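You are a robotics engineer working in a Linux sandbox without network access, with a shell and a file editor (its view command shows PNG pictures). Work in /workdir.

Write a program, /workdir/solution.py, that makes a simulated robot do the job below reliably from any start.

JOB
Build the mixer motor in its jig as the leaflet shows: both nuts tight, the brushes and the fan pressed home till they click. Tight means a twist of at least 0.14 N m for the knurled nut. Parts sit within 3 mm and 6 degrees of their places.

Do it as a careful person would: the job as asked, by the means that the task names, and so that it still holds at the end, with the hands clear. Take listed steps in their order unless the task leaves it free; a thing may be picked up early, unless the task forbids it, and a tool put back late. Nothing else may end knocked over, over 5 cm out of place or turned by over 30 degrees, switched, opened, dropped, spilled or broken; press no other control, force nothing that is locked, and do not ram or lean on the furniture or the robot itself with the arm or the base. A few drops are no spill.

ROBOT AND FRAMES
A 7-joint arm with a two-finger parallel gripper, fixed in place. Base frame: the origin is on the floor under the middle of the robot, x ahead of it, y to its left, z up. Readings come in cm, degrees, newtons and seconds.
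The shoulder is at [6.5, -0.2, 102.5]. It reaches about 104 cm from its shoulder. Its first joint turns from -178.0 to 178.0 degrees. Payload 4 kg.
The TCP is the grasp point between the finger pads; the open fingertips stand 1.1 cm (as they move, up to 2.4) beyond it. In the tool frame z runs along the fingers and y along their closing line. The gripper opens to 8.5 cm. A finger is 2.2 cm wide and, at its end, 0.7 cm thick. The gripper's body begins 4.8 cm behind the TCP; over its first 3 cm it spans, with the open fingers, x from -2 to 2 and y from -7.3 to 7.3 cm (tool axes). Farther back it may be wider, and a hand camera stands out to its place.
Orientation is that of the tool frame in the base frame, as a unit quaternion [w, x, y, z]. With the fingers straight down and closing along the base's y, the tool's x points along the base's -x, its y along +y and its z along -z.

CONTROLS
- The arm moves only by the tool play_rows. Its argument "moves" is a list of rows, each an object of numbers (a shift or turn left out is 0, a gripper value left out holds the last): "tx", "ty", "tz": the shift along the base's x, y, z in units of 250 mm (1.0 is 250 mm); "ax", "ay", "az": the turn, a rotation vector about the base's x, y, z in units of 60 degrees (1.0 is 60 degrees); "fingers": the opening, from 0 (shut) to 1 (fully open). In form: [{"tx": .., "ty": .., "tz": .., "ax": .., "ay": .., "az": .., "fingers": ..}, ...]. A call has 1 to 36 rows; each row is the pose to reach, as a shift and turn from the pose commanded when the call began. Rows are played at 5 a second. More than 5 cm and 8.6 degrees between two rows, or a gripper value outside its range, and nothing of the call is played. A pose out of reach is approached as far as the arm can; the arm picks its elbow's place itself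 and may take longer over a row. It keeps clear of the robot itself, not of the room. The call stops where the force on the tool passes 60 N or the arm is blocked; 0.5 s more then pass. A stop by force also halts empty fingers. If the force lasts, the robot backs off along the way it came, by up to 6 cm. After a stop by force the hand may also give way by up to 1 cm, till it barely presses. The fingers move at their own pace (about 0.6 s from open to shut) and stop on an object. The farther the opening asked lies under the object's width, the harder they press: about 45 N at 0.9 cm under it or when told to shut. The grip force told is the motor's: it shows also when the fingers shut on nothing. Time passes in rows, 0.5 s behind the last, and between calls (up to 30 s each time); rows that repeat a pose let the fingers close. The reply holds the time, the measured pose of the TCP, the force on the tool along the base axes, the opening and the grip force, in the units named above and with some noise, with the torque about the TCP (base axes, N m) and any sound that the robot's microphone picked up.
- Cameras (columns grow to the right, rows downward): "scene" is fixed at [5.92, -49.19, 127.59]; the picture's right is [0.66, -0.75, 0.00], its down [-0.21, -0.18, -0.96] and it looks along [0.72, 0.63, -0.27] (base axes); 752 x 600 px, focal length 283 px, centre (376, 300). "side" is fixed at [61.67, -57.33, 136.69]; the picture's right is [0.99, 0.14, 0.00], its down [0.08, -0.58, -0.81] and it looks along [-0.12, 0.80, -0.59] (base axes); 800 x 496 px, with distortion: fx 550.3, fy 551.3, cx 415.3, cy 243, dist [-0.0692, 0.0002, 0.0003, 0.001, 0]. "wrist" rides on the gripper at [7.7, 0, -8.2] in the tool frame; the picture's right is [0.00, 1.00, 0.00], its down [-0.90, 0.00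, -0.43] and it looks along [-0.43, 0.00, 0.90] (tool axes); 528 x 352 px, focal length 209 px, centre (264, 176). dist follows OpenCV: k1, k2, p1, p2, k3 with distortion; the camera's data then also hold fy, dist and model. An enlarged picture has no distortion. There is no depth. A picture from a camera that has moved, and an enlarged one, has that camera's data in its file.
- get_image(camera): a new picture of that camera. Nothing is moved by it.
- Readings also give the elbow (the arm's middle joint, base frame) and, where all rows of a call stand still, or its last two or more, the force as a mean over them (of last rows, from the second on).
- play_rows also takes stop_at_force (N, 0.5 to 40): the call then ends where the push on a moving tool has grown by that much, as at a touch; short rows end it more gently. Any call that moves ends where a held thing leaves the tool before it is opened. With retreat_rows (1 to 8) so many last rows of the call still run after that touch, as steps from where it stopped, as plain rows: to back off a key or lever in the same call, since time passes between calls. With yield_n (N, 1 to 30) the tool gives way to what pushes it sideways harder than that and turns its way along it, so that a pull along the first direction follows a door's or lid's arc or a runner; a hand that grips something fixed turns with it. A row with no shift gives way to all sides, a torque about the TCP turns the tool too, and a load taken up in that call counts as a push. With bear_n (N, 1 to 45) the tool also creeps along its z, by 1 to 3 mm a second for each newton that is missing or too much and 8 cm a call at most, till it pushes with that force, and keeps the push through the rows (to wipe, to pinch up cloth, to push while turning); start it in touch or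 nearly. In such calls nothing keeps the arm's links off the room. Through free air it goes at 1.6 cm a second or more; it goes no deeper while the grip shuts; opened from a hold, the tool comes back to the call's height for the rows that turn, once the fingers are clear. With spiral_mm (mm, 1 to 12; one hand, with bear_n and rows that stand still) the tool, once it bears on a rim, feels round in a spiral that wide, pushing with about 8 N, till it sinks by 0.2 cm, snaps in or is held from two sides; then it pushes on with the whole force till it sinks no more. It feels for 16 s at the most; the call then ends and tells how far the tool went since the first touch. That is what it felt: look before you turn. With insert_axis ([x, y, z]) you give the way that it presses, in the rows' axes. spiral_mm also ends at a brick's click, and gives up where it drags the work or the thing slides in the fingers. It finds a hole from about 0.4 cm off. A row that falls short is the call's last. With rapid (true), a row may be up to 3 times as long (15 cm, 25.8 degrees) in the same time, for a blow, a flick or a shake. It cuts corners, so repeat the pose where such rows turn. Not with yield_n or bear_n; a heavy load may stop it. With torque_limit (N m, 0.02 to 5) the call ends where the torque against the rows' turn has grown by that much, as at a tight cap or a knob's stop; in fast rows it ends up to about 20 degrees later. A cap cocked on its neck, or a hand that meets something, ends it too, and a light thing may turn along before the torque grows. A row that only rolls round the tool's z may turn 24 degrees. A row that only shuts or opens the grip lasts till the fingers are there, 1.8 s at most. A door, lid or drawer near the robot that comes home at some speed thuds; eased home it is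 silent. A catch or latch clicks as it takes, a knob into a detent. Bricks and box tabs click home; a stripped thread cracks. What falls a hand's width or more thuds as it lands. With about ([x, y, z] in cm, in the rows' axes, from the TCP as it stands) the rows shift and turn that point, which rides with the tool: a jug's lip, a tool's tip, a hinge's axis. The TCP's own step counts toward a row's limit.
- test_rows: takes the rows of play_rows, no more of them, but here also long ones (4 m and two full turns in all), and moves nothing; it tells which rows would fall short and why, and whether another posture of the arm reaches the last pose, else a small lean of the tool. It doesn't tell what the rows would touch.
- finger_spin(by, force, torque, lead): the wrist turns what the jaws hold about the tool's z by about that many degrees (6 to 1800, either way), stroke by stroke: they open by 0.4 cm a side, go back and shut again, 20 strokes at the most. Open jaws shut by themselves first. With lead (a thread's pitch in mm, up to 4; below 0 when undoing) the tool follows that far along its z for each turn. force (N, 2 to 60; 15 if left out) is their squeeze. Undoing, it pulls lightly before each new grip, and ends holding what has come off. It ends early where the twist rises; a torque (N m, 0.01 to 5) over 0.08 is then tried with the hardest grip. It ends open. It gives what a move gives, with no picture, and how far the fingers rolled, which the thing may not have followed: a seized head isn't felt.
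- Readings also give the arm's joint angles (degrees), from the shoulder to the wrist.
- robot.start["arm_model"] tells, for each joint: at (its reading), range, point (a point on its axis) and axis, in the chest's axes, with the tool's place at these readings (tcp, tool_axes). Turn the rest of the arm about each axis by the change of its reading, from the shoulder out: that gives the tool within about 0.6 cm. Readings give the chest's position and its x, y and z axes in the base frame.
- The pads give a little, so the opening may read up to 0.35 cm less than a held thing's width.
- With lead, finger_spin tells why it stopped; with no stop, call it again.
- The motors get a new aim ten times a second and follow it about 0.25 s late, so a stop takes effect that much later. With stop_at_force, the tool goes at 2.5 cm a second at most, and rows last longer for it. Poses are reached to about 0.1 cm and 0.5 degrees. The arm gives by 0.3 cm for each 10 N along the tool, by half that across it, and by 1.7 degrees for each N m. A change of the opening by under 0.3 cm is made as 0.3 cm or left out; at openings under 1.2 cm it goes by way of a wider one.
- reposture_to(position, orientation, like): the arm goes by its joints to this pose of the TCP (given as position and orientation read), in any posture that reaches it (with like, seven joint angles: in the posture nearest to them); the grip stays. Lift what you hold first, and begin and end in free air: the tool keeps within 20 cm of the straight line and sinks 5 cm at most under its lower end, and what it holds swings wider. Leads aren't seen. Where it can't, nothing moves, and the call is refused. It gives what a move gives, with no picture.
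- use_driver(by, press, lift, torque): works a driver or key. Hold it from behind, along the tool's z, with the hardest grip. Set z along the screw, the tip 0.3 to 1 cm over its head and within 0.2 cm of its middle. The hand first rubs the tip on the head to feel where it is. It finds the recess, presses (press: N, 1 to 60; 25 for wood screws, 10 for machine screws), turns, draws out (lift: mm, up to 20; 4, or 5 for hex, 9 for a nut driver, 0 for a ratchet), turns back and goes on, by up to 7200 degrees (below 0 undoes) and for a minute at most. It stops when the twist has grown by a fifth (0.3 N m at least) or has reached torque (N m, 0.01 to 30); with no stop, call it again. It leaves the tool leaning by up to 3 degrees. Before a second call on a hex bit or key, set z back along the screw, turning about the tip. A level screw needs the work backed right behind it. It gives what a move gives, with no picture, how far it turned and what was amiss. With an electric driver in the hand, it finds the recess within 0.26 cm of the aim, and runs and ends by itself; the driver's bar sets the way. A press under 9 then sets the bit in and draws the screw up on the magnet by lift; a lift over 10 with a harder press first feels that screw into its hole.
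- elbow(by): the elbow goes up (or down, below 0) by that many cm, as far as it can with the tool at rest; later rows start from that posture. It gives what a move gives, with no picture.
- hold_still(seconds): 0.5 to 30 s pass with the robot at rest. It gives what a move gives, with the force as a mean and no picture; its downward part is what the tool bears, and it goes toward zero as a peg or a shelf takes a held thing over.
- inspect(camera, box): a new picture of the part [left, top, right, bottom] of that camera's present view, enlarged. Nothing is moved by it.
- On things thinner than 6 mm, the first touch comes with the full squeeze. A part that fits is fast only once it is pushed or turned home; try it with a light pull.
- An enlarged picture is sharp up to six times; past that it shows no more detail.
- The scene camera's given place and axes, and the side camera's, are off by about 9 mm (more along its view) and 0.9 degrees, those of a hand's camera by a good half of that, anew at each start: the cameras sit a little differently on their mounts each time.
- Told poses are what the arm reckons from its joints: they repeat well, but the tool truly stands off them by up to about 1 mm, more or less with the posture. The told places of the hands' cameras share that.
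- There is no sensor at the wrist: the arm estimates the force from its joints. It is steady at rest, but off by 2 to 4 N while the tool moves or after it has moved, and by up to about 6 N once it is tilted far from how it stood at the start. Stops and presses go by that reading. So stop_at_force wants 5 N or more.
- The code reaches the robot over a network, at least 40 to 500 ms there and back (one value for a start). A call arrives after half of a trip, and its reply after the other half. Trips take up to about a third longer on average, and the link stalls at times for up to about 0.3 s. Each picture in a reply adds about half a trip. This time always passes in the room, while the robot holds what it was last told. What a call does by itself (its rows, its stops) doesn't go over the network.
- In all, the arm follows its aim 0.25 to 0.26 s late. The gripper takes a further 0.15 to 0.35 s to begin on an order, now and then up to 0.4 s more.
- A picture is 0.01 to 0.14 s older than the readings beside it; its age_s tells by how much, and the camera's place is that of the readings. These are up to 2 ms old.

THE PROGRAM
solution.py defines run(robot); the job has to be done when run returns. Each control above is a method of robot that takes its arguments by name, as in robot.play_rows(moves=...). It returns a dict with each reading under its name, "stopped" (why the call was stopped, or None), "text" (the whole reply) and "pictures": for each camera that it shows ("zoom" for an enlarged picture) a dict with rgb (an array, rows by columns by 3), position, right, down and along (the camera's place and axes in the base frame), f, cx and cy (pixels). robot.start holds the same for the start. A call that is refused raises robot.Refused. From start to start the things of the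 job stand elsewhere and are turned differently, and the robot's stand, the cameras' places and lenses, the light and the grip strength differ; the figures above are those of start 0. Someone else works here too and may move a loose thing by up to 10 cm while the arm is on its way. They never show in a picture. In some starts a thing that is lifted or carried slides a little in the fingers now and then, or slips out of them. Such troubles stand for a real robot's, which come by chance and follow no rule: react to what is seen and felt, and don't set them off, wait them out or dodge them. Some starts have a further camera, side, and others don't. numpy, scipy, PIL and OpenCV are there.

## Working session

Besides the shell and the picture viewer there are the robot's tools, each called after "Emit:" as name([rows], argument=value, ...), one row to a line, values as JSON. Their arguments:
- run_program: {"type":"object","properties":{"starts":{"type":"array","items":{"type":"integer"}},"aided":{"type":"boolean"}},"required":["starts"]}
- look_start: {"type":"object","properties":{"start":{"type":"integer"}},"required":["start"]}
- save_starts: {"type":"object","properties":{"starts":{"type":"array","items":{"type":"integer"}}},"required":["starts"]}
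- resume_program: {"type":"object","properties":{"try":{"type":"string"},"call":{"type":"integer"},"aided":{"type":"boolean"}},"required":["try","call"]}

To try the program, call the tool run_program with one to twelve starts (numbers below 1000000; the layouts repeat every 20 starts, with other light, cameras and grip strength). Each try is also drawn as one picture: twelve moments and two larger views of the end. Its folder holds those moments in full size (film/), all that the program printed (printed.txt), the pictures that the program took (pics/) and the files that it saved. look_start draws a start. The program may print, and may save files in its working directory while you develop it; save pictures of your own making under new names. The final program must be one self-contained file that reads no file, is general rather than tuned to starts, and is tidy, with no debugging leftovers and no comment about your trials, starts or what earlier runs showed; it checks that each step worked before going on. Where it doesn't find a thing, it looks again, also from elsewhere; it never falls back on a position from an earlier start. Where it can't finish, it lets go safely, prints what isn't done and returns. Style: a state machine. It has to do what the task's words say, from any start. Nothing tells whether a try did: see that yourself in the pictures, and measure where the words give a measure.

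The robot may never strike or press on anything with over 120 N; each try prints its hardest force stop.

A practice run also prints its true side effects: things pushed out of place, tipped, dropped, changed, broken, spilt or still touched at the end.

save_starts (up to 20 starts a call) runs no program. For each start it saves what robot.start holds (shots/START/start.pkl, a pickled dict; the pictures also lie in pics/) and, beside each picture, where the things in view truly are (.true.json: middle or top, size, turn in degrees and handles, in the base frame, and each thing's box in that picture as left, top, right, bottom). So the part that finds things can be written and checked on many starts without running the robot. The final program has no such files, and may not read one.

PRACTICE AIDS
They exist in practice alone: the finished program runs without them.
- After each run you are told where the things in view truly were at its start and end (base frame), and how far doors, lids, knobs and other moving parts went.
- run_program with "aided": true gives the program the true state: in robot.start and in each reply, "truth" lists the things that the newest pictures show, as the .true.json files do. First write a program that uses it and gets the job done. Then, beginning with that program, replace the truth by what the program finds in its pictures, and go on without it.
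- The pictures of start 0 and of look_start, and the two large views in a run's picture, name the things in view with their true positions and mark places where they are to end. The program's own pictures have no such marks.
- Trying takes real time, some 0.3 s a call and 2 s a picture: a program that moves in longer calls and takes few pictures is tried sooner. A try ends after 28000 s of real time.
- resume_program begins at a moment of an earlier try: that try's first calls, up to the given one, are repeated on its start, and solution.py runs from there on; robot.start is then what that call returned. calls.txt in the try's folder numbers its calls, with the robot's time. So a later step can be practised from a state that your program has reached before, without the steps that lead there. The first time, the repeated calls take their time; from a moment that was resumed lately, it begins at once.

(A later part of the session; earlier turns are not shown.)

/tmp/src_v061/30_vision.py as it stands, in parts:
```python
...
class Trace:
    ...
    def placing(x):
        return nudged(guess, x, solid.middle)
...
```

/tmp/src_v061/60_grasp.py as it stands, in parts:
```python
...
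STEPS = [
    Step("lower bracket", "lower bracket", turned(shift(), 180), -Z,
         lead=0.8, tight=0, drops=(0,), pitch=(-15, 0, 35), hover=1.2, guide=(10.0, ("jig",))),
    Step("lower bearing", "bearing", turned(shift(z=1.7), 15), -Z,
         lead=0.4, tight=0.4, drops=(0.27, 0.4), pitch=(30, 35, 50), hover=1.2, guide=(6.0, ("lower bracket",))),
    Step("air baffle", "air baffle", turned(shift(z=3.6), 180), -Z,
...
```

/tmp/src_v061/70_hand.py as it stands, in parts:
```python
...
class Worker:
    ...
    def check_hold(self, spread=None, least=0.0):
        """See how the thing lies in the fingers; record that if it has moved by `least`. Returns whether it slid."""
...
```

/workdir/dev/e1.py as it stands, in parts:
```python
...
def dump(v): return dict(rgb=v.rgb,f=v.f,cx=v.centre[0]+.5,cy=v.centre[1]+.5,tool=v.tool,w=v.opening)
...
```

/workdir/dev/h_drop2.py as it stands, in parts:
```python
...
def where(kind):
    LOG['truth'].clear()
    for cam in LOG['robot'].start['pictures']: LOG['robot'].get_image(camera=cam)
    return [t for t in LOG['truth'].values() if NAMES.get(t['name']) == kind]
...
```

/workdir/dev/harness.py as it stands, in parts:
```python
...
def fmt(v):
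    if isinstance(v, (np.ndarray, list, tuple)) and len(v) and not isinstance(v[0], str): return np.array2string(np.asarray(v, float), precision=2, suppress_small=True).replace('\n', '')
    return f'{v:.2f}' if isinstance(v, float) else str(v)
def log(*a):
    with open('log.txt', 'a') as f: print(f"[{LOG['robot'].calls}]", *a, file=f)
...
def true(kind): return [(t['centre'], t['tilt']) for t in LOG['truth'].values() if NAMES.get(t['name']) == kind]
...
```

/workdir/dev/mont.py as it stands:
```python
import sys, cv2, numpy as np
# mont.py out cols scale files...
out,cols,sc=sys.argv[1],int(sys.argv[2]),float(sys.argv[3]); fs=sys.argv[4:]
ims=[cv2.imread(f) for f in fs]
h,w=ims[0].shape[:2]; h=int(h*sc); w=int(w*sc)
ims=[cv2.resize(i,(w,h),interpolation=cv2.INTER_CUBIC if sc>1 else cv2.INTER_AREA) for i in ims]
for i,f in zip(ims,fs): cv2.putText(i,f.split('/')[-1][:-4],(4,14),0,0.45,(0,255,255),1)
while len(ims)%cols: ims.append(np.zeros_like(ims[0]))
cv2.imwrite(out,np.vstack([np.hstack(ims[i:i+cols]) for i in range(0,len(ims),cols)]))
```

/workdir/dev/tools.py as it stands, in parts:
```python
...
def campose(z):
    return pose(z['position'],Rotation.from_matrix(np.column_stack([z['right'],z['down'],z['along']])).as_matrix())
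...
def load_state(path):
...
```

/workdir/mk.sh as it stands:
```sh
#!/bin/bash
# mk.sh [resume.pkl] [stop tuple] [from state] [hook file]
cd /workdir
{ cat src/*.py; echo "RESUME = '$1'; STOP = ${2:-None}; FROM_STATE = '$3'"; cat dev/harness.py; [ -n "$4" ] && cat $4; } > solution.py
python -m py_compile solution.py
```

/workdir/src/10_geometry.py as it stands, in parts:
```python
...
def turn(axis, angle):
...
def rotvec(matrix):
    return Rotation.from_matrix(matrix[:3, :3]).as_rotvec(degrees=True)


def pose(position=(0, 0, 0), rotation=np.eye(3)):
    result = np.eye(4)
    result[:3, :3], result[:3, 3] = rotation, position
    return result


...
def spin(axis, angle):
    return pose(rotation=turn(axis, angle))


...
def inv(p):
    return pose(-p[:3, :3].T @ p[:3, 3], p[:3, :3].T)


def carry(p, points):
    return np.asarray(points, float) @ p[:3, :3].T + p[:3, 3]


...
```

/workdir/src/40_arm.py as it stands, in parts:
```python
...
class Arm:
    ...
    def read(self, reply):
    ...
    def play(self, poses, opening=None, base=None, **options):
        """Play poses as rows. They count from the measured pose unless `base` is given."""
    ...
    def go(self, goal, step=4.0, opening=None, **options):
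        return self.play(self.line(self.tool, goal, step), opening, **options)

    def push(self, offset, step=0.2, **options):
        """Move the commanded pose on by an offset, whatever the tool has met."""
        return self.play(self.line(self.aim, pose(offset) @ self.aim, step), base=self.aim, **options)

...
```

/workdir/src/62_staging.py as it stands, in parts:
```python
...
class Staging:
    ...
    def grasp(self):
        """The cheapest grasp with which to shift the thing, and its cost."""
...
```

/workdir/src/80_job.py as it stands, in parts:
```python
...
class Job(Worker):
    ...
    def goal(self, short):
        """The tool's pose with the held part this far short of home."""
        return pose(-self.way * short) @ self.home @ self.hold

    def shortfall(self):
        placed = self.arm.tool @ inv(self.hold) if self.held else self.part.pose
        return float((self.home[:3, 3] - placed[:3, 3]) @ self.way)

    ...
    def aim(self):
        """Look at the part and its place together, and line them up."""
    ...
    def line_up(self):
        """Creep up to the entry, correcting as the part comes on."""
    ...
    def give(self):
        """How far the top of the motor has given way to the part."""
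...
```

```bash
cd /workdir; d=$(ls -d runs/*_start335 | tail -1); echo $d; grep -v "give shift\|aimed" $d/log.txt | sed 's/) (/)\n      (/g' | cut -c1-220 | head -60; ls $d/*.jpg | grep -v give
```

```text
runs/068_start335
[839] in hand brush share 0.56 at [36.59 43.6  86.03] moved [-19.5   14.5    9.44] rot [  0.7   -0.13 -75.44] by=0.03 slid=[-0.01  0.01  0.02] turn=[0.02 0.05 0.28]
[841] in hand brush share 0.56 at [36.96 43.85 85.91] moved [ 0.35  0.23 -0.13] rot [ 0.21 -0.4   0.04] by=0.03 slid=[-0.01  0.01  0.02] turn=[0.02 0.06 0.28]
[843] in hand brush share 0.58 at [37.26 44.31 85.95] moved [0.27 0.43 0.06] rot [-0.21  0.61  0.39] by=0.03 slid=[-0.01  0.    0.03] turn=[0.02 0.14 0.27]
[845] in hand brush share 0.63 at [35.91 42.86 85.99] moved [-1.37 -1.47  0.02] rot [0.59 0.15 0.1 ] by=0.02 slid=[-0.01  0.01  0.02] turn=[0.01 0.11 0.19]
[846] anchor x=[-0.    0.01 -0.02  0.   -0.   -0.08] share=0.70
[868] MAP 0 0 [ 0.78  2.19 -1.6 ] (a -0.05 z 0.12 give 0.40 in 0.07 F [-0.78  2.33  3.  ])
      (a -0.06 z 0.13 give 0.40 in 0.12 F [-0.5  -0.92  2.4 ])
      (a -0.06 z 0.12 give 0.40 in 0.09 F [0.14 0.57 1.2 ])
      (a -0.07 z 0.12 give 0.36 in 0.12 F [-0.28 -0.57  2.3 ])
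      (a -0.08 z -0.02 give -0.04 in -0.26 F [2.76 2.47 1.  ])
[883] MAP 0 -0.14 [2.33 0.92 0.9 ] (a 0.03 z 0.09 give 0.36 in 0.11 F [-1.13  0.    3.1 ])
      (a 0.01 z 0.08 give 0.36 in 0.11 F [-1.63  0.64  6.1 ])
      (a 0.02 z 0.08 give 0.36 in 0.15 F [-2.76 -0.35  5.4 ])
      (a 0.01 z 0.07 give 0.28 in 0.18 F [-0.92  1.91  3.6 ])
      (a 0.04 z -0.13 give -0.04 in -0.21 F [1.98 0.14 0.8 ])
[896] MAP 0 0.14 [-0.14 -0.99 -0.5 ] (a 0.02 z 0.15 give 0.44 in 0.09 F [-0.28  0.57 -1.4 ])
      (a -0.02 z 0.11 give 0.40 in 0.11 F [-1.77  2.05 -1.5 ])
      (a 0.00 z 0.12 give 0.40 in 0.13 F [ 0.35  1.63 -2.2 ])
      (a -0.00 z 0.13 give 0.44 in 0.11 F [ 1.27  0.71 -2.2 ])
      (a 0.03 z -0.05 give -0.28 in 0.24 F [ 6.65  2.12 -4.6 ])
[912] MAP 0 -0.3 [1.98 1.27 0.  ] (a -0.04 z -0.22 give 0.60 in -0.12 F [-1.27  3.82  2.5 ])
      (a -0.05 z -0.32 give 0.68 in -0.13 F [ 0.07  1.91 -0.8 ])
      (a -0.03 z -0.35 give 0.68 in -0.16 F [0.35 0.49 0.3 ])
      (a -0.04 z -0.03 give 0.16 in 0.16 F [-2.55  0.43  4.6 ])
      (a 0.03 z -0.31 give 0.00 in -0.24 F [ 1.98 -0.43 -0.1 ])
[928] MAP 0.15 -0.1 [ 1.49  0.64 -0.3 ] (a 0.24 z -0.07 give 0.60 in -0.08 F [ 0.71 -1.13  0.3 ])
      (a 0.24 z -0.16 give 0.64 in -0.09 F [ 0.21  0.49 -0.1 ])
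      (a 0.19 z -0.12 give 0.56 in -0.08 F [-0.85  0.85 -0.2 ])
      (a 0.21 z -0.14 give 0.60 in -0.10 F [-0.57 -0.28  0.  ])
      (a 0.22 z -0.14 give 0.00 in -0.27 F [ 2.47 -0.36  0.1 ])
[943] MAP -0.15 -0.1 [-0.42  0.14 -0.1 ] (a -0.07 z 0.04 give 0.36 in 0.16 F [-3.04  2.19  1.  ])
      (a -0.08 z 0.01 give 0.32 in 0.14 F [-3.46  2.05  2.1 ])
      (a -0.07 z 0.01 give 0.28 in 0.14 F [-0.56  2.69  1.7 ])
      (a -0.09 z 0.02 give 0.36 in 0.12 F [-1.7   2.41 -0.2 ])
      (a -0.12 z -0.04 give 0.00 in -0.31 F [ 1.63 -0.92 -1.  ])
[945] in hand brush share 0.58 at [36.77 44.02 85.91] moved [ 0.84  1.18 -0.03] rot [-1.34  0.59 -0.25] by=0.05 slid=[-0.05  0.    0.01] turn=[0.02 1.21 0.07]
runs/068_start335/n0839_inhand.jpg
runs/068_start335/n0841_inhand.jpg
runs/068_start335/n0843_inhand.jpg
runs/068_start335/n0845_inhand.jpg
runs/068_start335/n0846_anchor.jpg
runs/068_start335/n0945_inhand.jpg
```

```bash
cd /workdir && cat > dev/h_map.py <<'E'
START = 335
def hook(job, state):
    arm, top, F = job.arm, job.done[7], job.frame
    top.pose = min((F @ h for h in STEPS[7].homes), key=lambda p: np.linalg.norm(p - top.pose))
    arm.go(job.goal(1.7 + 2.5), 0.3); job.check_hold(); keep = job.hold
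    job.aim()
    centre, across, step = job.bias, np.cross(Z, job.way), job.step
    def state(name=''):
        off = (arm.tool @ inv(job.hold) - centre @ F @ job.placing.home) @ (1.7, 0, 0.7, 1)
        rot = rotvec(arm.tool @ inv(job.hold) @ inv(centre @ F @ job.placing.home)) @ np.c_[job.way, across, Z]
        g = job.give()
        log(f'   {name} a {off[:3] @ across:.2f} z {off[2]:.2f} rot {fmt(rot)} give {g:.2f} in {step.lead - job.shortfall() - g:.2f} F {fmt(arm.force @ np.c_[job.way, across, Z])}')
        return g
    K = (0.5, 1, 0.5, 0, -0.5, -1, -0.5, 0)
    def about(axis, angle):
        tip = carry(arm.aim @ inv(job.hold), (1.6, 0, 0.7))
        return pose(tip) @ spin(axis, angle) @ pose(-tip) @ arm.aim
    W = {'pitch': lambda: [about(across, 4 * k) for k in K * 2],
         'yaw': lambda: [about(Z, 4 * k) for k in K * 2],
         'roll': lambda: [about(job.way, 4 * k) for k in K * 2],
         'circle': lambda: [pose(turn(job.way, 30 * i) @ Z * 0.12 * (i < 35)) @ arm.aim for i in range(36)],
         'fast': lambda: [pose(d * 0.2 * k) @ arm.aim for d in (Z, across, Z) for k in (1, -1, 1, -1, 1, -1, 0)]}
    names = list(W)
    for n, up in enumerate((-0.05, -0.09, 0.04, -0.14, 0.0, -0.07)):
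        job.bias = pose(Z * up) @ centre
        job.line_up()
        log('TRY', up)
        arm.push(job.way * (job.shortfall() - step.lead + 0.55), 0.09)
        g, deep = state('push'), False
        for name in (names[n % 5:] + names[:n % 5]):
            if g < 0.15:
                if deep: break
                arm.push(job.way * (job.shortfall() - 0.8), 0.09); deep = True
                if state('deep') < 0.15: break
            arm.play(W[name](), base=arm.aim)
            g = state(name)
        for _ in range(4):
            arm.push(job.way * (job.shortfall() - 2.0), 0.15)
            if state('back') > -0.12: break
            arm.play(W['yaw']() + W['pitch'](), base=arm.aim)
    return None
E
./mk.sh 061_start335/s0837_12_aim.pkl None "" dev/h_map.py
```

```text
(no output)
```

Emit:
resume_program(try="061_start335", call=837)

```text
start 335: the program ran to its end; ended at 2332 s after 122 calls; force stops 0; side effects: mix brush1 is still touched; picture: runs/069_start335/film.png
truly, at the start (base frame, cm): lower bracket middle [28.2, 64.2, 80.3], turned -118.0 degrees; sealed bearing middle [43.0, 28.2, 73.7], turned -45.0 degrees; mixer armature middle [5.2, 72.8, 73.8], turned 133.0 degrees; air baffle middle [-0.1, 64.2, 72.9], turned 61.0 degrees; field coil middle [19.4, 45.4, 75.6], turned -110.0 degrees; upper bracket middle [38.8, 53.1, 73.7], turned -45.0 degrees; sealed bearing middle [47.2, 23.9, 73.7], turned -45.0 degrees; spacer sleeve middle [61.2, 21.2, 74.1], turned 41.0 degrees; spacer sleeve middle [26.6, 32.4, 74.1], turned 62.0 degrees; knurled nut middle [76.7, 32.7, 72.8], turned -166.0 degrees; carbon brush middle [62.0, 32.8, 72.7], turned -32.0 degrees; knurled nut middle [32.5, 22.0, 72.8], turned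 -153.0 degrees; carbon brush middle [59.6, 24.7, 72.7], turned -50.0 degrees; cooling fan middle [48.9, 8.0, 72.8], turned -54.0 degrees; parts board middle [44.8, 21.4, 73.0], turned -45.0 degrees; drilled block middle [14.7, 64.2, 73.2], turned -45.0 degrees
truly, at the end (base frame, cm): lower bracket middle [31.7, 38.8, 81.3], turned -45.0 degrees; mixer armature middle [31.7, 38.8, 82.7], turned -172.0 degrees; air baffle middle [31.8, 38.8, 77.5], turned 135.0 degrees; field coil middle [31.7, 38.8, 80.9], turned -45.0 degrees; upper bracket middle [31.7, 38.8, 86.9], turned -45.0 degrees; sealed bearing middle [31.7, 38.8, 88.9], turned -1.0 degrees; spacer sleeve middle [34.5, 36.0, 85.5], turned 111.0 degrees; knurled nut middle [34.5, 36.0, 89.0], turned -103.0 degrees; carbon brush middle [29.4, 36.5, 86.0], turned -45.0 degrees; knurled nut middle [28.9, 41.5, 89.0], turned -112.0 degrees; carbon brush middle [35.4, 42.4, 86.1], turned 46.0 degrees; cooling fan middle [48.9, 8.0, 72.8], turned -54.0 degrees; parts board middle [44.8, 21.4, 73.0], turned -45.0 degrees; leaflet middle [51.0, 70.3, 85.3], turned -45.0 degrees; drilled block middle [14.7, 64.2, 73.2], turned -45.0 degrees
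done 12 None the part slipped out of the fingers
```

```bash
cd /workdir; d=$(ls -d runs/*_start335 | tail -1); echo $d; grep -v "give shift" $d/log.txt | cut -c1-220 | head -80
```

```text
runs/069_start335
[839] in hand brush share 0.56 at [36.91 43.88 86.  ] moved [-19.18  14.79   9.41] rot [  0.73  -0.1  -75.47] by=0.03 slid=[-0.01  0.    0.02] turn=[0.02 0.04 0.28]
[840] in hand brush share 0.57 at [36.92 43.89 86.01] moved [-0.02 -0.   -0.01] rot [ 0.07  0.05 -0.09] by=0.01 slid=[-0.01 -0.    0.01] turn=[ 0.02 -0.01  0.08]
[841] anchor x=[ 0.01  0.02 -0.02  0.   -0.   -0.08] share=0.64
[847] aimed gap=0.20 off=[0.03 0.03 0.04]
[852] aimed gap=0.20 off=[ 0.03  0.04 -0.03]
[852] TRY -0.05
[854]    push a 0.00 z 0.12 rot [-0.36 -0.19  0.03] give 0.40 in 0.11 F [-2.33 -1.34  1.4 ]
[856]    pitch a 0.01 z 0.11 rot [-0.05 -0.32 -0.23] give 0.40 in 0.11 F [0.   0.71 2.7 ]
[858]    yaw a -0.00 z 0.10 rot [-0.26 -0.23 -0.44] give 0.44 in 0.10 F [-1.13  1.84  4.3 ]
[860]    roll a 0.00 z -0.06 rot [-0.54  0.   -0.33] give 0.44 in 0.12 F [-0.42  2.97 -0.7 ]
[862]    circle a -0.02 z -0.06 rot [-0.39  0.07 -0.33] give 0.44 in 0.13 F [ 0.57 -0.   -0.9 ]
[864]    fast a -0.02 z -0.05 rot [-0.38  0.07 -0.23] give 0.48 in 0.12 F [0.57 0.85 2.3 ]
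[866]    back a -0.01 z -0.09 rot [-0.28  0.02 -0.23] give -0.04 in -0.25 F [2.55 0.85 1.3 ]
[872] aimed gap=0.20 off=[-0.    0.04 -0.01]
[872] TRY -0.09
[874]    push a -0.00 z -0.10 rot [ 0.15 -0.15 -0.19] give 0.32 in 0.17 F [-0.07  3.04  0.6 ]
[876]    yaw a -0.03 z -0.09 rot [-0.03  0.04 -0.44] give 0.40 in 0.13 F [-1.2   2.05  1.9 ]
[878]    roll a 0.01 z -0.15 rot [-0.51 -0.25 -0.08] give 0.36 in 0.20 F [ 1.91 -0.21 -2.5 ]
[880]    circle a -0.01 z -0.13 rot [-0.37 -0.19 -0.18] give 0.40 in 0.16 F [0.21 0.49 1.1 ]
[882]    fast a -0.00 z -0.18 rot [-0.26 -0.23 -0.08] give 0.28 in 0.18 F [ 0.57  1.56 -0.5 ]
[884]    pitch a -0.01 z -0.15 rot [-0.11 -0.17 -0.08] give 0.36 in 0.16 F [-0.35  1.77 -1.9 ]
[886]    back a -0.03 z -0.10 rot [ 0.1  -0.26 -0.08] give -0.08 in -0.15 F [ 1.48 -0.35 -0.7 ]
[891] aimed gap=0.20 off=[-0.    0.03 -0.02]
[891] TRY 0.04
[893]    push a -0.01 z 0.03 rot [ 0.04 -0.11 -0.08] give 0.52 in -0.05 F [ 0.    2.12 -0.3 ]
[895]    roll a -0.05 z -0.04 rot [-0.   -0.22 -0.08] give 0.52 in 0.03 F [ 0.14  1.13 -0.1 ]
[897]    circle a 0.04 z -0.11 rot [-0.07 -0.07 -0.08] give 0.48 in 0.09 F [ 1.2   2.19 -2.3 ]
[899]    fast a 0.03 z -0.12 rot [-0.   -0.22 -0.08] give 0.44 in 0.17 F [ 1.77 -0.35 -2.9 ]
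[901]    pitch a -0.00 z -0.09 rot [ 0.04 -0.11  0.03] give 0.44 in 0.14 F [ 0.07  2.47 -2.2 ]
[903]    yaw a 0.01 z -0.10 rot [-0.13  0.08 -0.23] give 0.44 in 0.08 F [ 0.14 -0.28 -2.3 ]
[905]    back a -0.02 z 0.05 rot [-0.22 -0.13 -0.23] give -0.04 in -0.17 F [ 0.71  1.27 -1.6 ]
[911] aimed gap=0.20 off=[ 0.01  0.05 -0.01]
[911] TRY -0.14
[913]    push a -0.02 z -0.17 rot [-0.13  0.08 -0.23] give 0.36 in 0.19 F [-1.48  2.19  0.8 ]
[915]    circle a -0.04 z -0.16 rot [-0.23  0.13 -0.23] give 0.36 in 0.20 F [-0.49  0.07  0.5 ]
[917]    fast a -0.05 z -0.17 rot [-0.23  0.13 -0.08] give 0.36 in 0.18 F [-1.48  0.92 -0.7 ]
[919]    pitch a -0.04 z -0.19 rot [-0.13  0.08  0.03] give 0.32 in 0.19 F [-1.48  1.2  -1.1 ]
[921]    yaw a -0.07 z -0.20 rot [-0.28  0.02 -0.33] give 0.32 in 0.19 F [0.5  0.64 0.1 ]
[923]    roll a -0.04 z -0.21 rot [-0.34  0.17  0.03] give 0.28 in 0.23 F [ 0.49 -0.21  0.3 ]
[925]    back a -0.08 z -0.21 rot [-0.08  0.19 -0.08] give 0.00 in -0.26 F [ 1.98  0.42 -0.7 ]
[928] aimed gap=0.35 off=[-0.05 -0.08  0.01]
[928] TRY 0.0
[930]    push a -0.00 z 0.01 rot [ 0.07  0.25 -0.08] give 0.48 in 0.02 F [-0.42  1.41  0.9 ]
[932]    fast a 0.06 z -0.11 rot [-0.08  0.19  0.03] give 0.44 in 0.02 F [-0.35 -0.35 -0.7 ]
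[934]    pitch a 0.06 z 0.00 rot [0.13 0.1  0.03] give 0.52 in -0.02 F [ 1.56  0.71 -1.6 ]
[936]    yaw a -0.03 z 0.02 rot [ 0.38  0.12 -0.08] give 0.48 in 0.03 F [-1.77  2.05 -1.5 ]
[938]    roll a 0.01 z -0.01 rot [ 0.28  0.16 -0.23] give 0.48 in 0.02 F [ 0.21 -0.21 -1.8 ]
[940]    circle a 0.01 z -0.13 rot [ 0.08 -0.   -0.23] give 0.44 in 0.17 F [ 0.42  0.14 -2.4 ]
[942]    back a -0.01 z 0.03 rot [ 0.08 -0.   -0.23] give 0.00 in -0.45 F [ 0.99  1.27 -0.7 ]
[945] aimed gap=0.35 off=[-0.04 -0.03 -0.  ]
[945] TRY -0.07
[947]    push a 0.01 z -0.01 rot [-0.05 -0.32  0.18] give 0.44 in 0.02 F [-0.85  1.84 -0.9 ]
[949]    pitch a -0.04 z -0.11 rot [-0.3  -0.34  0.28] give 0.40 in 0.10 F [ 1.63 -0.64 -2.8 ]
[951]    yaw a -0.02 z -0.10 rot [-0.11 -0.17 -0.08] give 0.40 in 0.11 F [ 0.35 -0.92 -0.4 ]
[953]    roll a -0.03 z -0.07 rot [0.03 0.14 0.28] give 0.40 in 0.04 F [-1.13 -0.28 -0.9 ]
[955]    circle a 0.06 z -0.13 rot [0.03 0.14 0.28] give 0.36 in 0.13 F [ 0.5   1.06 -0.9 ]
[957]    fast a -0.01 z -0.20 rot [-0.02  0.04  0.28] give 0.28 in 0.22 F [-0.42  1.98 -2.  ]
[959]    back a 0.03 z -0.04 rot [-0.02  0.04  0.28] give -0.04 in -0.23 F [1.35 2.62 0.3 ]
```

```bash
cd /workdir && python - <<'E'
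import json
for t in json.load(open('shots/335/pics/000_scene.true.json'))['things']:
    if 'brush' in t['name']: print(t)
E
./lg 061 322 0 3000 "aimed\|pre-grasp\|closed\|hand fit\|give\|anchor" 190 | sed -n '/choose brush/,$p' | grep -v "fan" | tail -62; ls runs/061_start322 | grep -v "^n\|^s[0-9]"; grep -l "== slipped brush" runs/*/log.txt
```

```text
{'name': 'carbon brush', 'centre': [62.0, 32.8, 72.7], 'size': [1.4, 1.4, 3.4], 'yaw': -32.0, 'tilt': 90, 'foot_top_z': [72.0, 73.4], 'box': [484, 415, 506, 433]}
{'name': 'carbon brush', 'centre': [59.6, 24.7, 72.7], 'size': [1.4, 1.4, 3.4], 'yaw': -50.0, 'tilt': 90, 'foot_top_z': [72.0, 73.4], 'box': [452, 454, 477, 470]}
[525] in hand brush share 0.70 at [35.88 50.1 85.96] moved [-15.4 9.83 9.34] rot [-0.34 0.36 156.85] by=0.07 slid=[0. 0. 0.06] turn=[-0.03 -0.15 -0.02]
[530] == plug brush t=2155
[539] == pinch brush t=2215
[542] brush stands short=0.82 sag=0.00 score=[0.52 0.43 0.35 0.25 0.17]
[546] push left=0.92 width=7.72 force=[0.6 0.8 0.3] torque=[-0.19 0.23 0.16] sound=[]
[547] push left=0.56 width=7.36 force=[0.8 1.7 0.1] torque=[-0.1 0.15 0.19] sound=[]
[548] push left=0.20 width=7.12 force=[1.6 1.6 1.8] torque=[-0.04 0.22 0.16] sound=[]
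[549] HEARD ['heard: snap']
[549] push left=-0.16 width=6.81 force=[2.2 1.8 2.2] torque=[-0.19 0.13 0.2] sound=['snap']
[550] push left=-0.52 width=6.76 force=[3.2 1.2 1.3] torque=[-0.15 0.18 0.28] sound=['snap']
[556] verified brush share 0.57 at [34.01 48.26 86.01] moved [0.06 0.14 0.02] rot [0.06 -0.79 -0.09] local=[-0.04 3.35 12.32] tilt=0.80
[556] == choose brush t=2298
[560] located brush share 0.58 at [58.5 34.24 72.69] moved [-0.1 -0.14 0.4] rot [0. -0. -1.68] flat=True
[560] grasp kind=brush staging=False pitch=0 hold=[-1.35 0. 2.69] polar=[32.88 61.35 74.68 0. -0. 10.85]
[568] in hand brush share 0.62 at [58.54 34.22 72.72] moved [0.03 -0.02 0.03] rot [0.07 -0.13 0.23] by=0.02 slid=[-0. -0.01 -0.] turn=[-0.01 -0.01 -0.14]
[570] in hand brush share 0.69 at [58.57 34.22 76.77] moved [0.03 0.01 4.08] rot [0.06 -0.14 0.15] by=0.03 slid=[0.01 0.01 -0.03] turn=[-0.03 -0.03 -0.06]
[570] placing cost=0.00 drop=0.80 polar=[62.16 48.19 87.99 0.09 0.08 -16.9]
[571] == aim brush t=2325
[572] in hand brush share 0.69 at [27.57 41.67 85.91] moved [-30.97 7.44 9.15] rot [2.89 -2.57 1.56] by=0.18 slid=[-0.15 0. 0.15] turn=[-0. 4.1 -0.03]
[572] SLID kind=brush by=0.18 unsure=False
[573] TROUBLE in aim: the brush has slid in the fingers 
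[574] in hand brush share 0.70 at [27.58 41.67 85.93] moved [0.03 0.02 0.08] rot [0.25 -0.13 0.06] by=0.00 slid=[-0.01 0. 0.] turn=[-0.01 0.08 -0.]
[574] placing cost=0.00 drop=0.80 polar=[62.1 48.34 88.12 1.31 4.07 -16.87]
[575] == aim brush t=2339
[576] in hand brush share 0.70 at [27.53 41.59 85.96] moved [-0.03 -0.07 0.05] rot [-2.96 2.76 0.15] by=0.01 slid=[-0. 0. 0.] turn=[0.03 -0.07 -0.02]
[583] == plug brush t=2368
[691] TROUBLE in plug: the brush finds no way in 
[691] == recover brush t=2969
[691] == withdraw brush t=2969
[692] == set_down brush t=2975
[693] in hand brush share 0.70 at [27.72 41.47 86.08] moved [0.2 -0.12 0.16] rot [0.68 -0.38 -0.32] by=0.01 slid=[-0. 0. 0.] turn=[0.02 0.02 0.04]
[693] set down back=False at=[18.48 57.48 74.83] polar=[77.76 58.83 74.83 -0.83 4.13 12.08]
[695] in hand brush share 0.61 at [18.51 58.72 75.62] moved [-9.17 17.28 -10.43] rot [-1.01 0.33 44.75] by=0.04 slid=[0.02 0. 0.01] turn=[-0.04 -0.42 0.06]
[699] in hand brush share 0.60 at [18.5 58.66 72.67] moved [0.03 -0.06 -2.87] rot [0.06 0.03 -0.06] by=0.01 slid=[0. -0.01 -0.] turn=[0.02 0.03 0.02]
[701] == choose brush t=2998
[706] located brush share 0.49 at [18.49 58.69 72.69] moved [0. 0.05 0.01] rot [0.59 0.1 -0.86] flat=True
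[706] grasp kind=brush staging=False pitch=0 hold=[-1.35 0. 2.69] polar=[77.73 58.69 74.68 -0. -0. 11.27]
[711] in hand brush share 0.54 at [18.59 58.75 72.67] moved [0.04 0.04 -0.02] rot [0.02 0.08 -0.12] by=0.02 slid=[0.01 -0.01 0.] turn=[0.01 -0.03 0.1]
[713] in hand brush share 0.61 at [18.58 58.75 76.73] moved [0.01 0.03 4.05] rot [1.74 0.02 0.07] by=0.11 slid=[-0.07 0. -0.02] turn=[-0.04 1.69 -0.09]
[713] placing cost=0.00 drop=0.80 polar=[62.12 48.28 87.97 0.6 1.66 -16.64]
[714] == aim brush t=3021
[715] in hand brush share 0.64 at [27.53 41.64 85.92] moved [8.97 -17.1 9.11] rot [0.03 -0.13 -43.69] by=0.09 slid=[-0.06 -0. 0.] turn=[-0.01 1.61 -0.03]
[720] == plug brush t=3045
[741] == pinch brush t=3202
[744] brush stands short=0.82 sag=0.00 score=[0.6 0.49 0.36 0.26 0.18]
[748] push left=0.92 width=7.72 force=[0.1 0.2 0.4] torque=[-0.04 0.16 0.17] sound=[]
[749] push left=0.56 width=7.41 force=[0.5 -0.3 -0.1] torque=[-0.03 0.09 0.23] sound=[]
[750] push left=0.20 width=7.20 force=[-1.5 -1.7 -1.] torque=[-0.09 0.23 0.14] sound=[]
[751] HEARD ['heard: snap']
[751] push left=-0.16 width=6.81 force=[-1.2 0.6 -0.6] torque=[-0.15 0.13 0.18] sound=['snap']
[752] push left=-0.52 width=6.71 force=[-0.9 0.7 0.4] torque=[-0.18 0.03 0.33] sound=['snap']
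[758] verified brush share 0.59 at [29.43 43.59 85.94] moved [-0.02 0.02 -0.05] rot [1.35 -1.22 0.09] local=[-0.03 -3.18 12.25] tilt=1.80
[770] placing cost=0.00 drop=0 polar=[60.72 52.56 92.37 -0.02 0.3 29.67]
[783] inserted short=0.18 force=[-1.3 0.3 2.6] off=[0.01 0.06 0.18]
[783] push short=0.18 off=[-0.01 -0.06 0.] force=[-1.3 0.3 2.6] sound=[]
[784] push short=0.17 off=[-0.02 0.01 -0.] force=[-1. 1.3 4.3] sound=[]
[785] push short=0.16 off=[-0.05 -0.01 0.] force=[-1.2 0.2 8.9] sound=[]
[786] push short=0.16 off=[0. -0.01 0.] force=[-1.4 0. 11.7] sound=[]
[787] push short=0.14 off=[-0.05 -0.08 0.] force=[-1.5 -1. 16.1] sound=[]
[788] push short=0.12 off=[-0.05 -0.09 0.] force=[-1.5 -0.9 19.] sound=[]
[789] HEARD ['heard: snap']
[789] push short=0.02 off=[0.02 -0.06 0.] force=[-0.7 -0.8 23.4] sound=['snap']
calls.txt
chart.pkl
film
film.png
log.txt
pics
printed.txt
solution.py
runs/045_start43/log.txt
runs/054_start200/log.txt
runs/055_start220/log.txt
runs/055_start221/log.txt
runs/055_start223/log.txt
runs/055_start228/log.txt
runs/055_start231/log.txt
runs/055_start236/log.txt
runs/060_start307/log.txt
runs/060_start314/log.txt
runs/061_start335/log.txt
runs/061_start338/log.txt
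```

```bash
cd /workdir && ls runs/061_start335/pics | sed -n '1,3p'; ls runs/061_start335/pics | wc -l; ls runs/069_start335/pics | head -5; python dev/mont.py /tmp/m1.png 3 0.6 runs/061_start335/n0697_inhand.jpg runs/061_start335/n0699_inhand.jpg runs/061_start335/n0742_inhand.jpg runs/061_start335/n0833_inhand.jpg runs/061_start335/n0835_inhand.jpg runs/068_start335/n0841_inhand.jpg runs/061_start335/n1801_inhand.jpg runs/061_start335/n1803_inhand.jpg runs/061_start335/n1805_inhand.jpg
```

```text
000_scene.json
000_scene.png
000_side.json
1162
1001_zoom.json
1001_zoom.png
1003_zoom.json
1003_zoom.png
1005_zoom.json
```

View /tmp/m1.png

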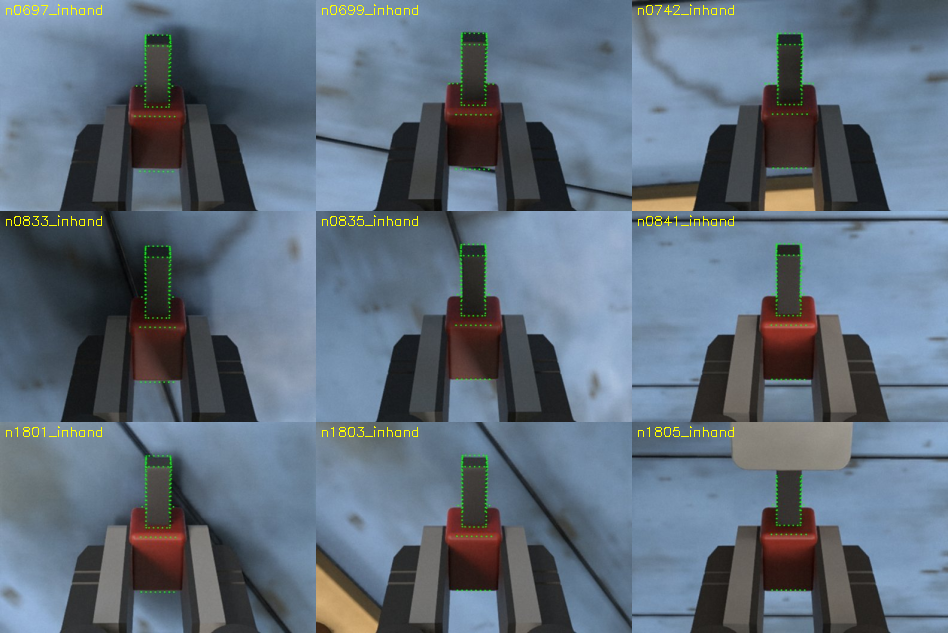

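```bash
cd /workdir && cat > /tmp/t9.py <<'E'
import cv2, numpy as np, glob, json
ims=[]
for d,n in [('061_start335',697),('061_start335',699),('061_start335',740),('061_start335',742),('061_start335',833),('061_start335',835),('061_start335',980),('061_start335',982),('061_start335',1133),('061_start335',1801),('061_start335',1803)]:
    f=f'runs/{d}/pics/{n:03d}_zoom.png'; im=cv2.imread(f)
    if im is None: print(f); continue
    j=json.load(open(f[:-3]+'json'))
    b=cv2.GaussianBlur(im[...,0].astype(np.float32),(0,0),1.0); ws=[]
    for y0 in (95,110,125):
        p=b[y0:y0+12].mean(0); g=np.gradient(p); 
        def pk(g,lo,hi):
            i=lo+np.argmax(g[lo:hi]); return i+0.5*(g[i-1]-g[i+1])/(g[i-1]-2*g[i]+g[i+1])
        ws.append((pk(g,270,300)-pk(-g,228,258))/j['f']*1000)
    p=b[30:110,256:272].mean(1); g=np.gradient(p); a=pk(-g,5,50); c=pk(g,int(a)+6,70)
    print(n,np.round(ws,2),'end face',round((c-a)/j['f']*1000,2),round(j['f']),round((a+30-j['cy'])/j['f']*1000,1))
    ims.append(cv2.resize(im[40:210,204:324],None,fx=2,fy=2,interpolation=cv2.INTER_CUBIC))
ims=ims[:10]
cv2.imwrite('/tmp/m1.png',(np.vstack([np.hstack(ims[:5]),np.hstack(ims[5:])])/255.)**0.6*255)
E
python /tmp/t9.py
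```

```text
runs/061_start335/pics/697_zoom.png
runs/061_start335/pics/699_zoom.png
runs/061_start335/pics/740_zoom.png
runs/061_start335/pics/742_zoom.png
833 [ 59.    98.92 110.38] end face 16.83 417 -670.3
835 [117.39 139.03 141.11] end face 33.75 417 -634.8
runs/061_start335/pics/980_zoom.png
runs/061_start335/pics/982_zoom.png
runs/061_start335/pics/1133_zoom.png
runs/061_start335/pics/1801_zoom.png
1803 [49.8  47.92 46.47] end face 23.24 790 -1.5[ WARN:0@0.011] global loadsave.cpp:275 findDecoder imread_('runs/061_start335/pics/697_zoom.png'): can't open/read file: check file path/integrity
[ WARN:0@0.011] global loadsave.cpp:275 findDecoder imread_('runs/061_start335/pics/699_zoom.png'): can't open/read file: check file path/integrity
[ WARN:0@0.011] global loadsave.cpp:275 findDecoder imread_('runs/061_start335/pics/740_zoom.png'): can't open/read file: check file path/integrity
[ WARN:0@0.011] global loadsave.cpp:275 findDecoder imread_('runs/061_start335/pics/742_zoom.png'): can't open/read file: check file path/integrity
[ WARN:0@0.037] global loadsave.cpp:275 findDecoder imread_('runs/061_start335/pics/980_zoom.png'): can't open/read file: check file path/integrity
[ WARN:0@0.037] global loadsave.cpp:275 findDecoder imread_('runs/061_start335/pics/982_zoom.png'): can't open/read file: check file path/integrity
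[ WARN:0@0.037] global loadsave.cpp:275 findDecoder imread_('runs/061_start335/pics/1133_zoom.png'): can't open/read file: check file path/integrity
[ WARN:0@0.037] global loadsave.cpp:275 findDecoder imread_('runs/061_start335/pics/1801_zoom.png'): can't open/read file: check file path/integrity
Traceback (most recent call last):
  File "/tmp/t9.py", line 17, in <module>
    cv2.imwrite('/tmp/m1.png',(np.vstack([np.hstack(ims[:5]),np.hstack(ims[5:])])/255.)**0.6*255)
                                                             ~~~~~~~~~^^^^^^^^^
ValueError: need at least one array to concatenate
```

View /tmp/m1.png

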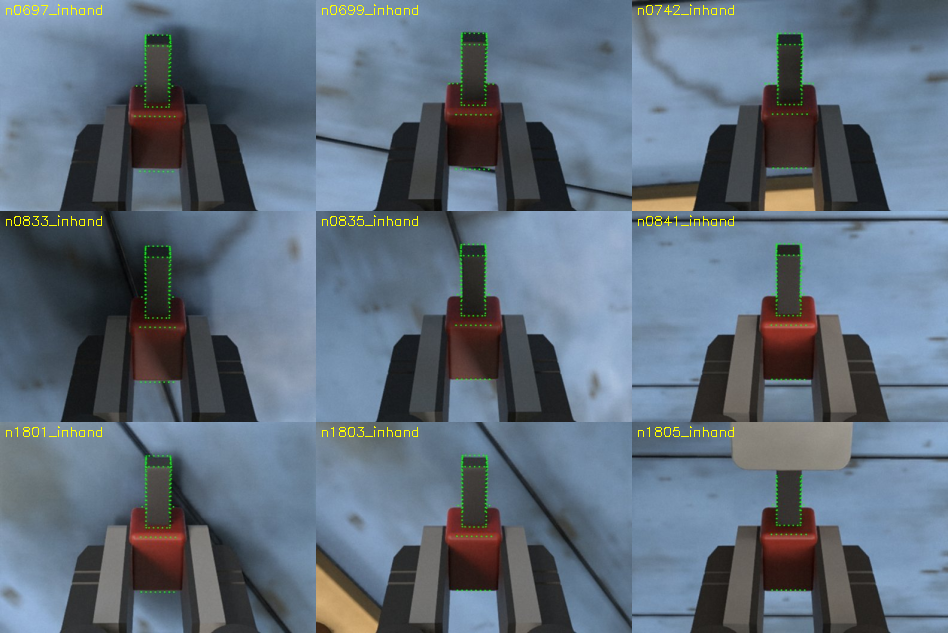

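```bash
cd /workdir && cat > /tmp/t9.py <<'E'
import cv2, numpy as np, glob, json
ims=[]; d='061_start335'
fs=sorted(glob.glob(f'runs/{d}/pics/*_zoom.png')); T=np.array([cv2.resize(cv2.imread(f),(33,22),interpolation=cv2.INTER_AREA) for f in fs],float)
for n in (697,699,740,742,833,835,980,982,1133,1801,1803):
    t=cv2.resize(cv2.imread(f'runs/{d}/n{n:04d}_inhand.jpg'),(33,22),interpolation=cv2.INTER_AREA)
    e=np.abs(T-t).mean((1,2,3)); f=fs[e.argmin()]; im=cv2.imread(f)
    j=json.load(open(f[:-3]+'json'))
    b=cv2.GaussianBlur(im[...,0].astype(np.float32),(0,0),1.0); ws=[]
    def pk(g,lo,hi):
        i=lo+np.argmax(g[lo:hi]); return i+0.5*(g[i-1]-g[i+1])/(g[i-1]-2*g[i]+g[i+1])
    for y0 in (95,110,125):
        p=b[y0:y0+12].mean(0); g=np.gradient(p); 
        ws.append((pk(g,270,300)-pk(-g,228,258))/j['f']*1000)
    p=b[30:110,256:272].mean(1); g=np.gradient(p); a=pk(-g,5,50); c=pk(g,int(a)+6,70)
    print(n,f[-13:],e.min().round(1),np.round(ws,2),'end face',round((c-a)/j['f']*1000,2),round(j['f']),round((a+30-j['cy'])/j['f']*1000,1))
    ims.append(cv2.resize(im[40:210,204:324],None,fx=2,fy=2,interpolation=cv2.INTER_CUBIC))
ims=ims[1:]
cv2.imwrite('/tmp/m1.png',((np.vstack([np.hstack(ims[:5]),np.hstack(ims[5:])])/255.)**0.6*255).astype(np.uint8))
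E
python /tmp/t9.py
```

```text
697 /758_zoom.png 0.7 [54.97 54.74 56.15] end face 20.94 787 -4.8
699 /760_zoom.png 0.7 [52.65 52.25 51.44] end face 21.01 787 -4.5
740 /802_zoom.png 0.6 [53.5  52.54 68.06] end face 21.33 790 -4.9
742 /804_zoom.png 0.7 [52.14 51.45 50.88] end face 21.82 790 -4.8
833 /897_zoom.png 0.6 [60.18 36.45 67.77] end face 22.65 790 -2.2
835 /899_zoom.png 0.7 [48.81 48.28 47.97] end face 22.8 793 -1.8
980 1046_zoom.png 0.6 [49.85 48.95 46.4 ] end face 22.58 790 -8.2
982 1048_zoom.png 0.7 [48.69 48.38 47.67] end face 23.16 793 -7.9
1133 1200_zoom.png 0.7 [48.67 48.41 47.86] end face 22.98 790 -10.2
1801 1875_zoom.png 0.7 [66.22 67.08 62.88] end face 20.0 793 0.1
1803 1877_zoom.png 0.6 [52.62 51.91 51.31] end face 20.17 793 0.2
```

View /tmp/m1.png

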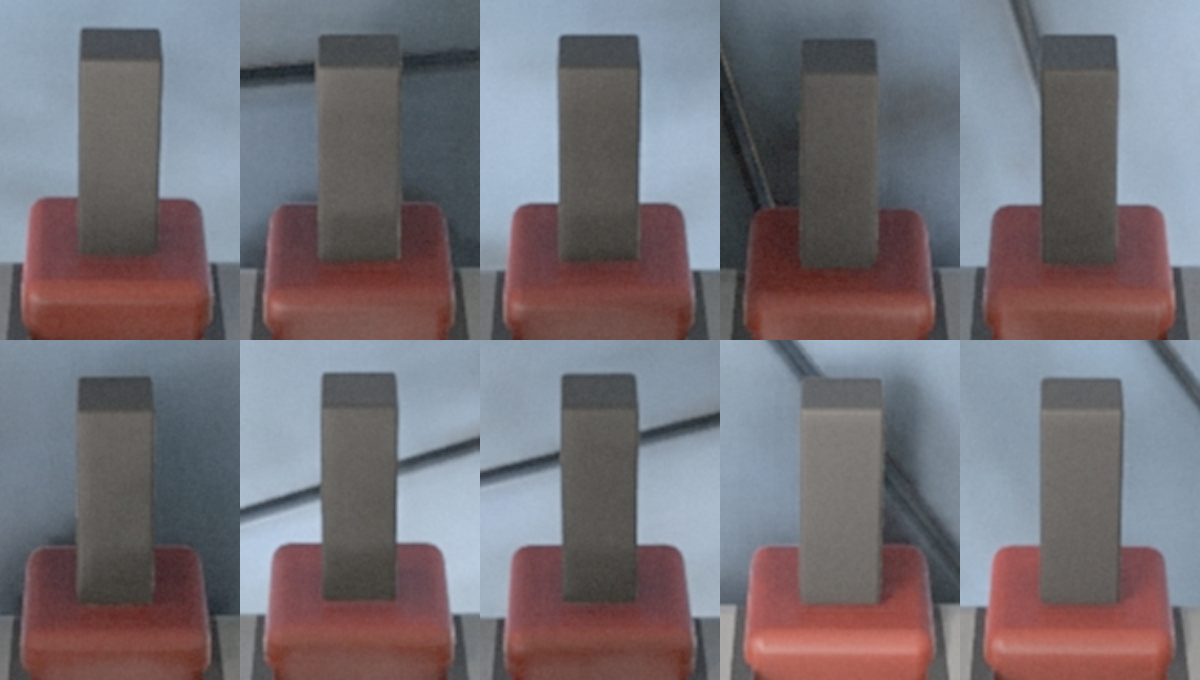

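```bash
cd /workdir && sed -n 1,125p src/30_vision.py; sed -n 284,321p src/55_census.py | tail -16; ls runs/061_start339/*bring*
```

```text
# ---------------------------------------------------------------- fitting solids to pictures

class View:
    """A picture of the hand camera, with the pose and opening that the hand had."""

    def __init__(self, picture, tool, opening, eye):
        self.rgb = np.ascontiguousarray(picture["rgb"][..., :3])
        self.f, self.centre = picture["f"], np.array([picture["cx"], picture["cy"]]) - 0.5
        self.tool, self.opening, self.eye = tool, opening, eye
        self.size = np.array(self.rgb.shape[1::-1])
        self.floor = 0.35 * float(self.rgb.mean()) + 5
        self.blurred, self.fields = {}, {}

    @property
    def camera(self):
        return self.tool @ self.eye.mount

    def pixels(self, local):
        return local[..., :2] / np.maximum(local[..., 2:], 1e-3) * self.f + self.centre

    def project(self, points):
        return self.pixels(carry(inv(self.camera), points))

    def holds(self, pixels, margin=3):
        return ((pixels > margin) & (pixels < self.size - 1 - margin)).all(-1)

    def smooth(self, blur):
        return cv2.GaussianBlur(self.rgb.astype(np.float32), (0, 0), blur)

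    def sample(self, pixels, blur):
        if blur not in self.blurred:
            if len(self.blurred) > 2:
                self.blurred.clear()
            self.blurred[blur] = self.smooth(blur)
        grid = pixels.astype(np.float32)
        return cv2.remap(self.blurred[blur], grid[..., 0], grid[..., 1], cv2.INTER_LINEAR,
                         borderMode=cv2.BORDER_REPLICATE)

    def edge_field(self, pixel):
        """Edge directions as doubled angles, in cells of about this many pixels."""
        shrink = 2 ** (max(0, round(2 * math.log2(pixel))) / 2)
        if shrink not in self.fields:
            small = cv2.resize(self.smooth(0.4 * shrink + 0.4), None, fx=1 / shrink, fy=1 / shrink,
                               interpolation=cv2.INTER_LINEAR)
            level = cv2.blur(small.mean(-1), (3, 3))[..., None] + self.floor
            gx, gy = (cv2.Sobel(small, cv2.CV_32F, *d, scale=0.25) / level for d in ((1, 0), (0, 1)))
            xx, yy, xy = (gx * gx).sum(-1), (gy * gy).sum(-1), (gx * gy).sum(-1)
            field = np.dstack([xx - yy, 2 * xy]) / (xx + yy + 0.12 ** 2)[..., None]
            self.fields[shrink] = cv2.GaussianBlur(field, (0, 0), 0.7)
        return self.fields[shrink], shrink

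    def behind_hand(self, points):
        """Which points (in the tool's frame) the fingers may hide."""
        low, high, _ = hand_boxes(self.opening)
        eye = self.eye.mount[:3, 3]
        enter, leave = ray_span(eye, (points - eye)[:, None], low[SEEN_BOXES] - self.eye.doubt,
                                high[SEEN_BOXES] + self.eye.doubt)
        return ((enter < leave) & (enter > 0) & (enter < 1)).any(1)

    def visible(self, solid, placed, others=()):
        """The contour points of a solid that this picture shows."""
        eye = self.camera[:3, 3]
        local_eye = carry(inv(placed), eye)
        edges = solid.contours(local_eye)
        edges = edges[self.holds(self.project(carry(placed, edges[:, :3])))]
        edges = edges[~self.behind_hand(carry(inv(self.tool) @ placed, edges[:, :3]))]
        edges = edges[~solid.hides(edges[:, :3] + 1.5 * solid.cell * edges[:, 6:], local_eye)]
        for other, at in others:
            lifted = carry(inv(at) @ placed, edges[:, :3] + 0.08 * edges[:, 6:])
            edges = edges[~other.hides(lifted, carry(inv(at), eye))]
        return edges


class Trace:
    """The contour of a solid in one view, and the picture's edges that lie beside it."""

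    def __init__(self, view, edges, to_camera, reach):
        self.view, self.edges, self.points = view, edges, edges[:, :3]
        local = carry(to_camera, self.points)
        self.origin = view.pixels(local)
        along = view.pixels(local + 0.01 * edges[:, 3:6] @ to_camera[:3, :3].T) - self.origin
        along /= np.linalg.norm(along, axis=1, keepdims=True) + 1e-12
        self.normal = along[:, ::-1] * (1, -1)
        self.scale = view.f / np.median(local[:, 2])
        step = max(1.0, reach * self.scale / 16)
        count = max(4, math.ceil(reach * self.scale / step))
        self.offsets = np.arange(-count - 2, count + 3) * step
        line = self.origin[:, None] + self.offsets[:, None] * self.normal[:, None]
        blur = round(0.8 * step * 2) / 2
        left, mid, right = (view.sample(line + k * 1.5 * step * along[:, None], blur) for k in (-1, 0, 1))
        mean = (left + mid + right) / 3
        level = mean[:, 1:-1].mean(-1) + view.floor
        across = np.linalg.norm(mean[:, 2:] - mean[:, :-2], axis=-1) / level
        lengthwise = np.linalg.norm(right - left, axis=-1)[:, 1:-1] / 1.5 / level
        before, here, after = across[:, :-2], across[:, 1:-1], across[:, 2:]
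        power = np.maximum(here - lengthwise[:, 1:-1], 0) ** 2
        self.strength = np.where((here > before) & (here >= after), power / (power + 0.06 ** 2), 0)
        bend = np.minimum(before - 2 * here + after, -1e-9)
        self.found = self.offsets[2:-2] + step * np.clip(0.5 * (before - after) / bend, -0.5, 0.5)

    def place(self, to_camera):
        return ((self.view.pixels(carry(to_camera, self.points)) - self.origin) * self.normal).sum(1)

    def match(self, place, spread):
        """For each point the way to its likeliest edge (cm), and that edge's weight."""
        gap = (self.found - place[:, None]) / self.scale
        spread = max(spread, 0.8 / self.scale)
        weight = self.strength * np.exp(-0.5 * (gap / spread) ** 2)
        best = (np.arange(len(gap)), weight.argmax(1))
        return gap[best], weight[best]


def align(sights, sigma, reach, start=None, finest=0.022):
    """Fit parameters with a prior of spread `sigma`, so that solids lie on the edges of pictures.

    A sight is (view, solid, function from the parameters to the solid's pose, what may hide it).
    Returns the parameters and the share of the contour that found an edge.
    """
    sigma = np.asarray(sigma, float)
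    x = np.zeros(len(sigma)) if start is None else np.array(start, float)
    spread, traces = reach / 2, []
    while True:
        traces = []
    best = best_of(likely_turns(kind, thing.pose), 2)
    if doubtful(*best) or kind in ("nut", "sleeve", "brush"):
        best = best_of(other_rests(bench, kind, thing.pose), 3, best)
    tilts = [turn(Z, yaw) @ X * size for size in (0.5, 1) for yaw in range(0, 360, 45)]
    for turns in (tilts, lattice(1, 1, 1) * 0.35, lattice(1, 1, 1) * 0.2):
        if doubtful(*best) and (turns is tilts or best[1] > 0.22):
            guesses = [nudged(best[0], np.r_[0, 0, 0, one * min(24, 110 / solid.size)], solid.middle) for one in turns]
            best = best_of(guesses, 4, best)
    placed, share = max(either_end(kind, best[0]), key=lambda one: one[:3, 2] @ thing.pose[:3, 2]), best[1]
    flat, off = settled(bench, kind, placed)
    note("free fit", share=share, off=off)
    if off < 0.45:
        flat, flat_share = refine(solid, flat, views, (0.3, 0.3, 0.003, 0.02, 0.02, 3), 0.2, screens)
        if off < 0.3 or flat_share > share - 0.06:
            return flat, flat_share * likelihood(bench, kind, flat, views, screens), rests_well(kind, flat)
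    return placed, share, False
runs/061_start339/s0098_0_bring.pkl
runs/061_start339/s0128_1_bring.pkl
runs/061_start339/s0271_2_bring.pkl
runs/061_start339/s0303_3_bring.pkl
runs/061_start339/s0333_4_bring.pkl
runs/061_start339/s0368_5_bring.pkl
runs/061_start339/s0398_6_bring.pkl
runs/061_start339/s0428_7_bring.pkl
runs/061_start339/s0458_8_bring.pkl
runs/061_start339/s0511_9_bring.pkl
runs/061_start339/s0568_10_bring.pkl
runs/061_start339/s0600_11_bring.pkl
runs/061_start339/s0693_12_bring.pkl
runs/061_start339/s0746_13_bring.pkl
```

```bash
cd /workdir && cat > /tmp/t10.py <<'E'
__name__='x'
exec(open('/workdir/dev/tools.py').read())
import os,re
load_chart=lambda *a: None
D=[]
for d in sorted(glob.glob('runs/06[01]_*'))+sorted(glob.glob('runs/05[24]_*')):
    S=sorted(glob.glob(d+'/s*_1[12]_bring.pkl')+glob.glob(d+'/s*_1[12]_aim.pkl'))
    if not S: continue
    js=sorted(glob.glob(d+'/pics/*_zoom.json'),key=lambda f:int(f.split('/')[-1].split('_')[0])); J=[json.load(open(f)) for f in js]
    if not J: print('no pics',d); continue
    for f in S:
        try: job=load_state(f[5:])
        except Exception as e: print(f,e); continue
        cam=job.arm.tool@job.arm.eye.told
        e=np.array([math.dist(j['position'],cam[:3,3]) for j in J]); call=int(f.split('/s')[-1][:4])
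        num=np.array([int(x.split('/')[-1].split('_')[0]) for x in js]); ok=np.where((e<0.15)&(num>call)&(num<call+120))[0]
        if not len(ok): print('none',f); continue
        i=ok[0]; z=dict(J[i]); z['rgb']=cv2.imread(js[i][:-4]+'png')[...,::-1]
        D.append(dict(name=f[5:],z=z,tool=campose(z)@inv(job.arm.eye.told),mount=job.arm.eye.mount,doubt=job.arm.eye.doubt,hold=job.hold,hold0=job.grasp.hold,opening=job.arm.opening))
pickle.dump(D,open('/tmp/brush.pkl','wb')); print(len(D))
E
time python /tmp/t10.py 2>&1 | tail -20
```

```text
180
real	0m11.331s
user	0m4.577s
sys	0m0.565s
```

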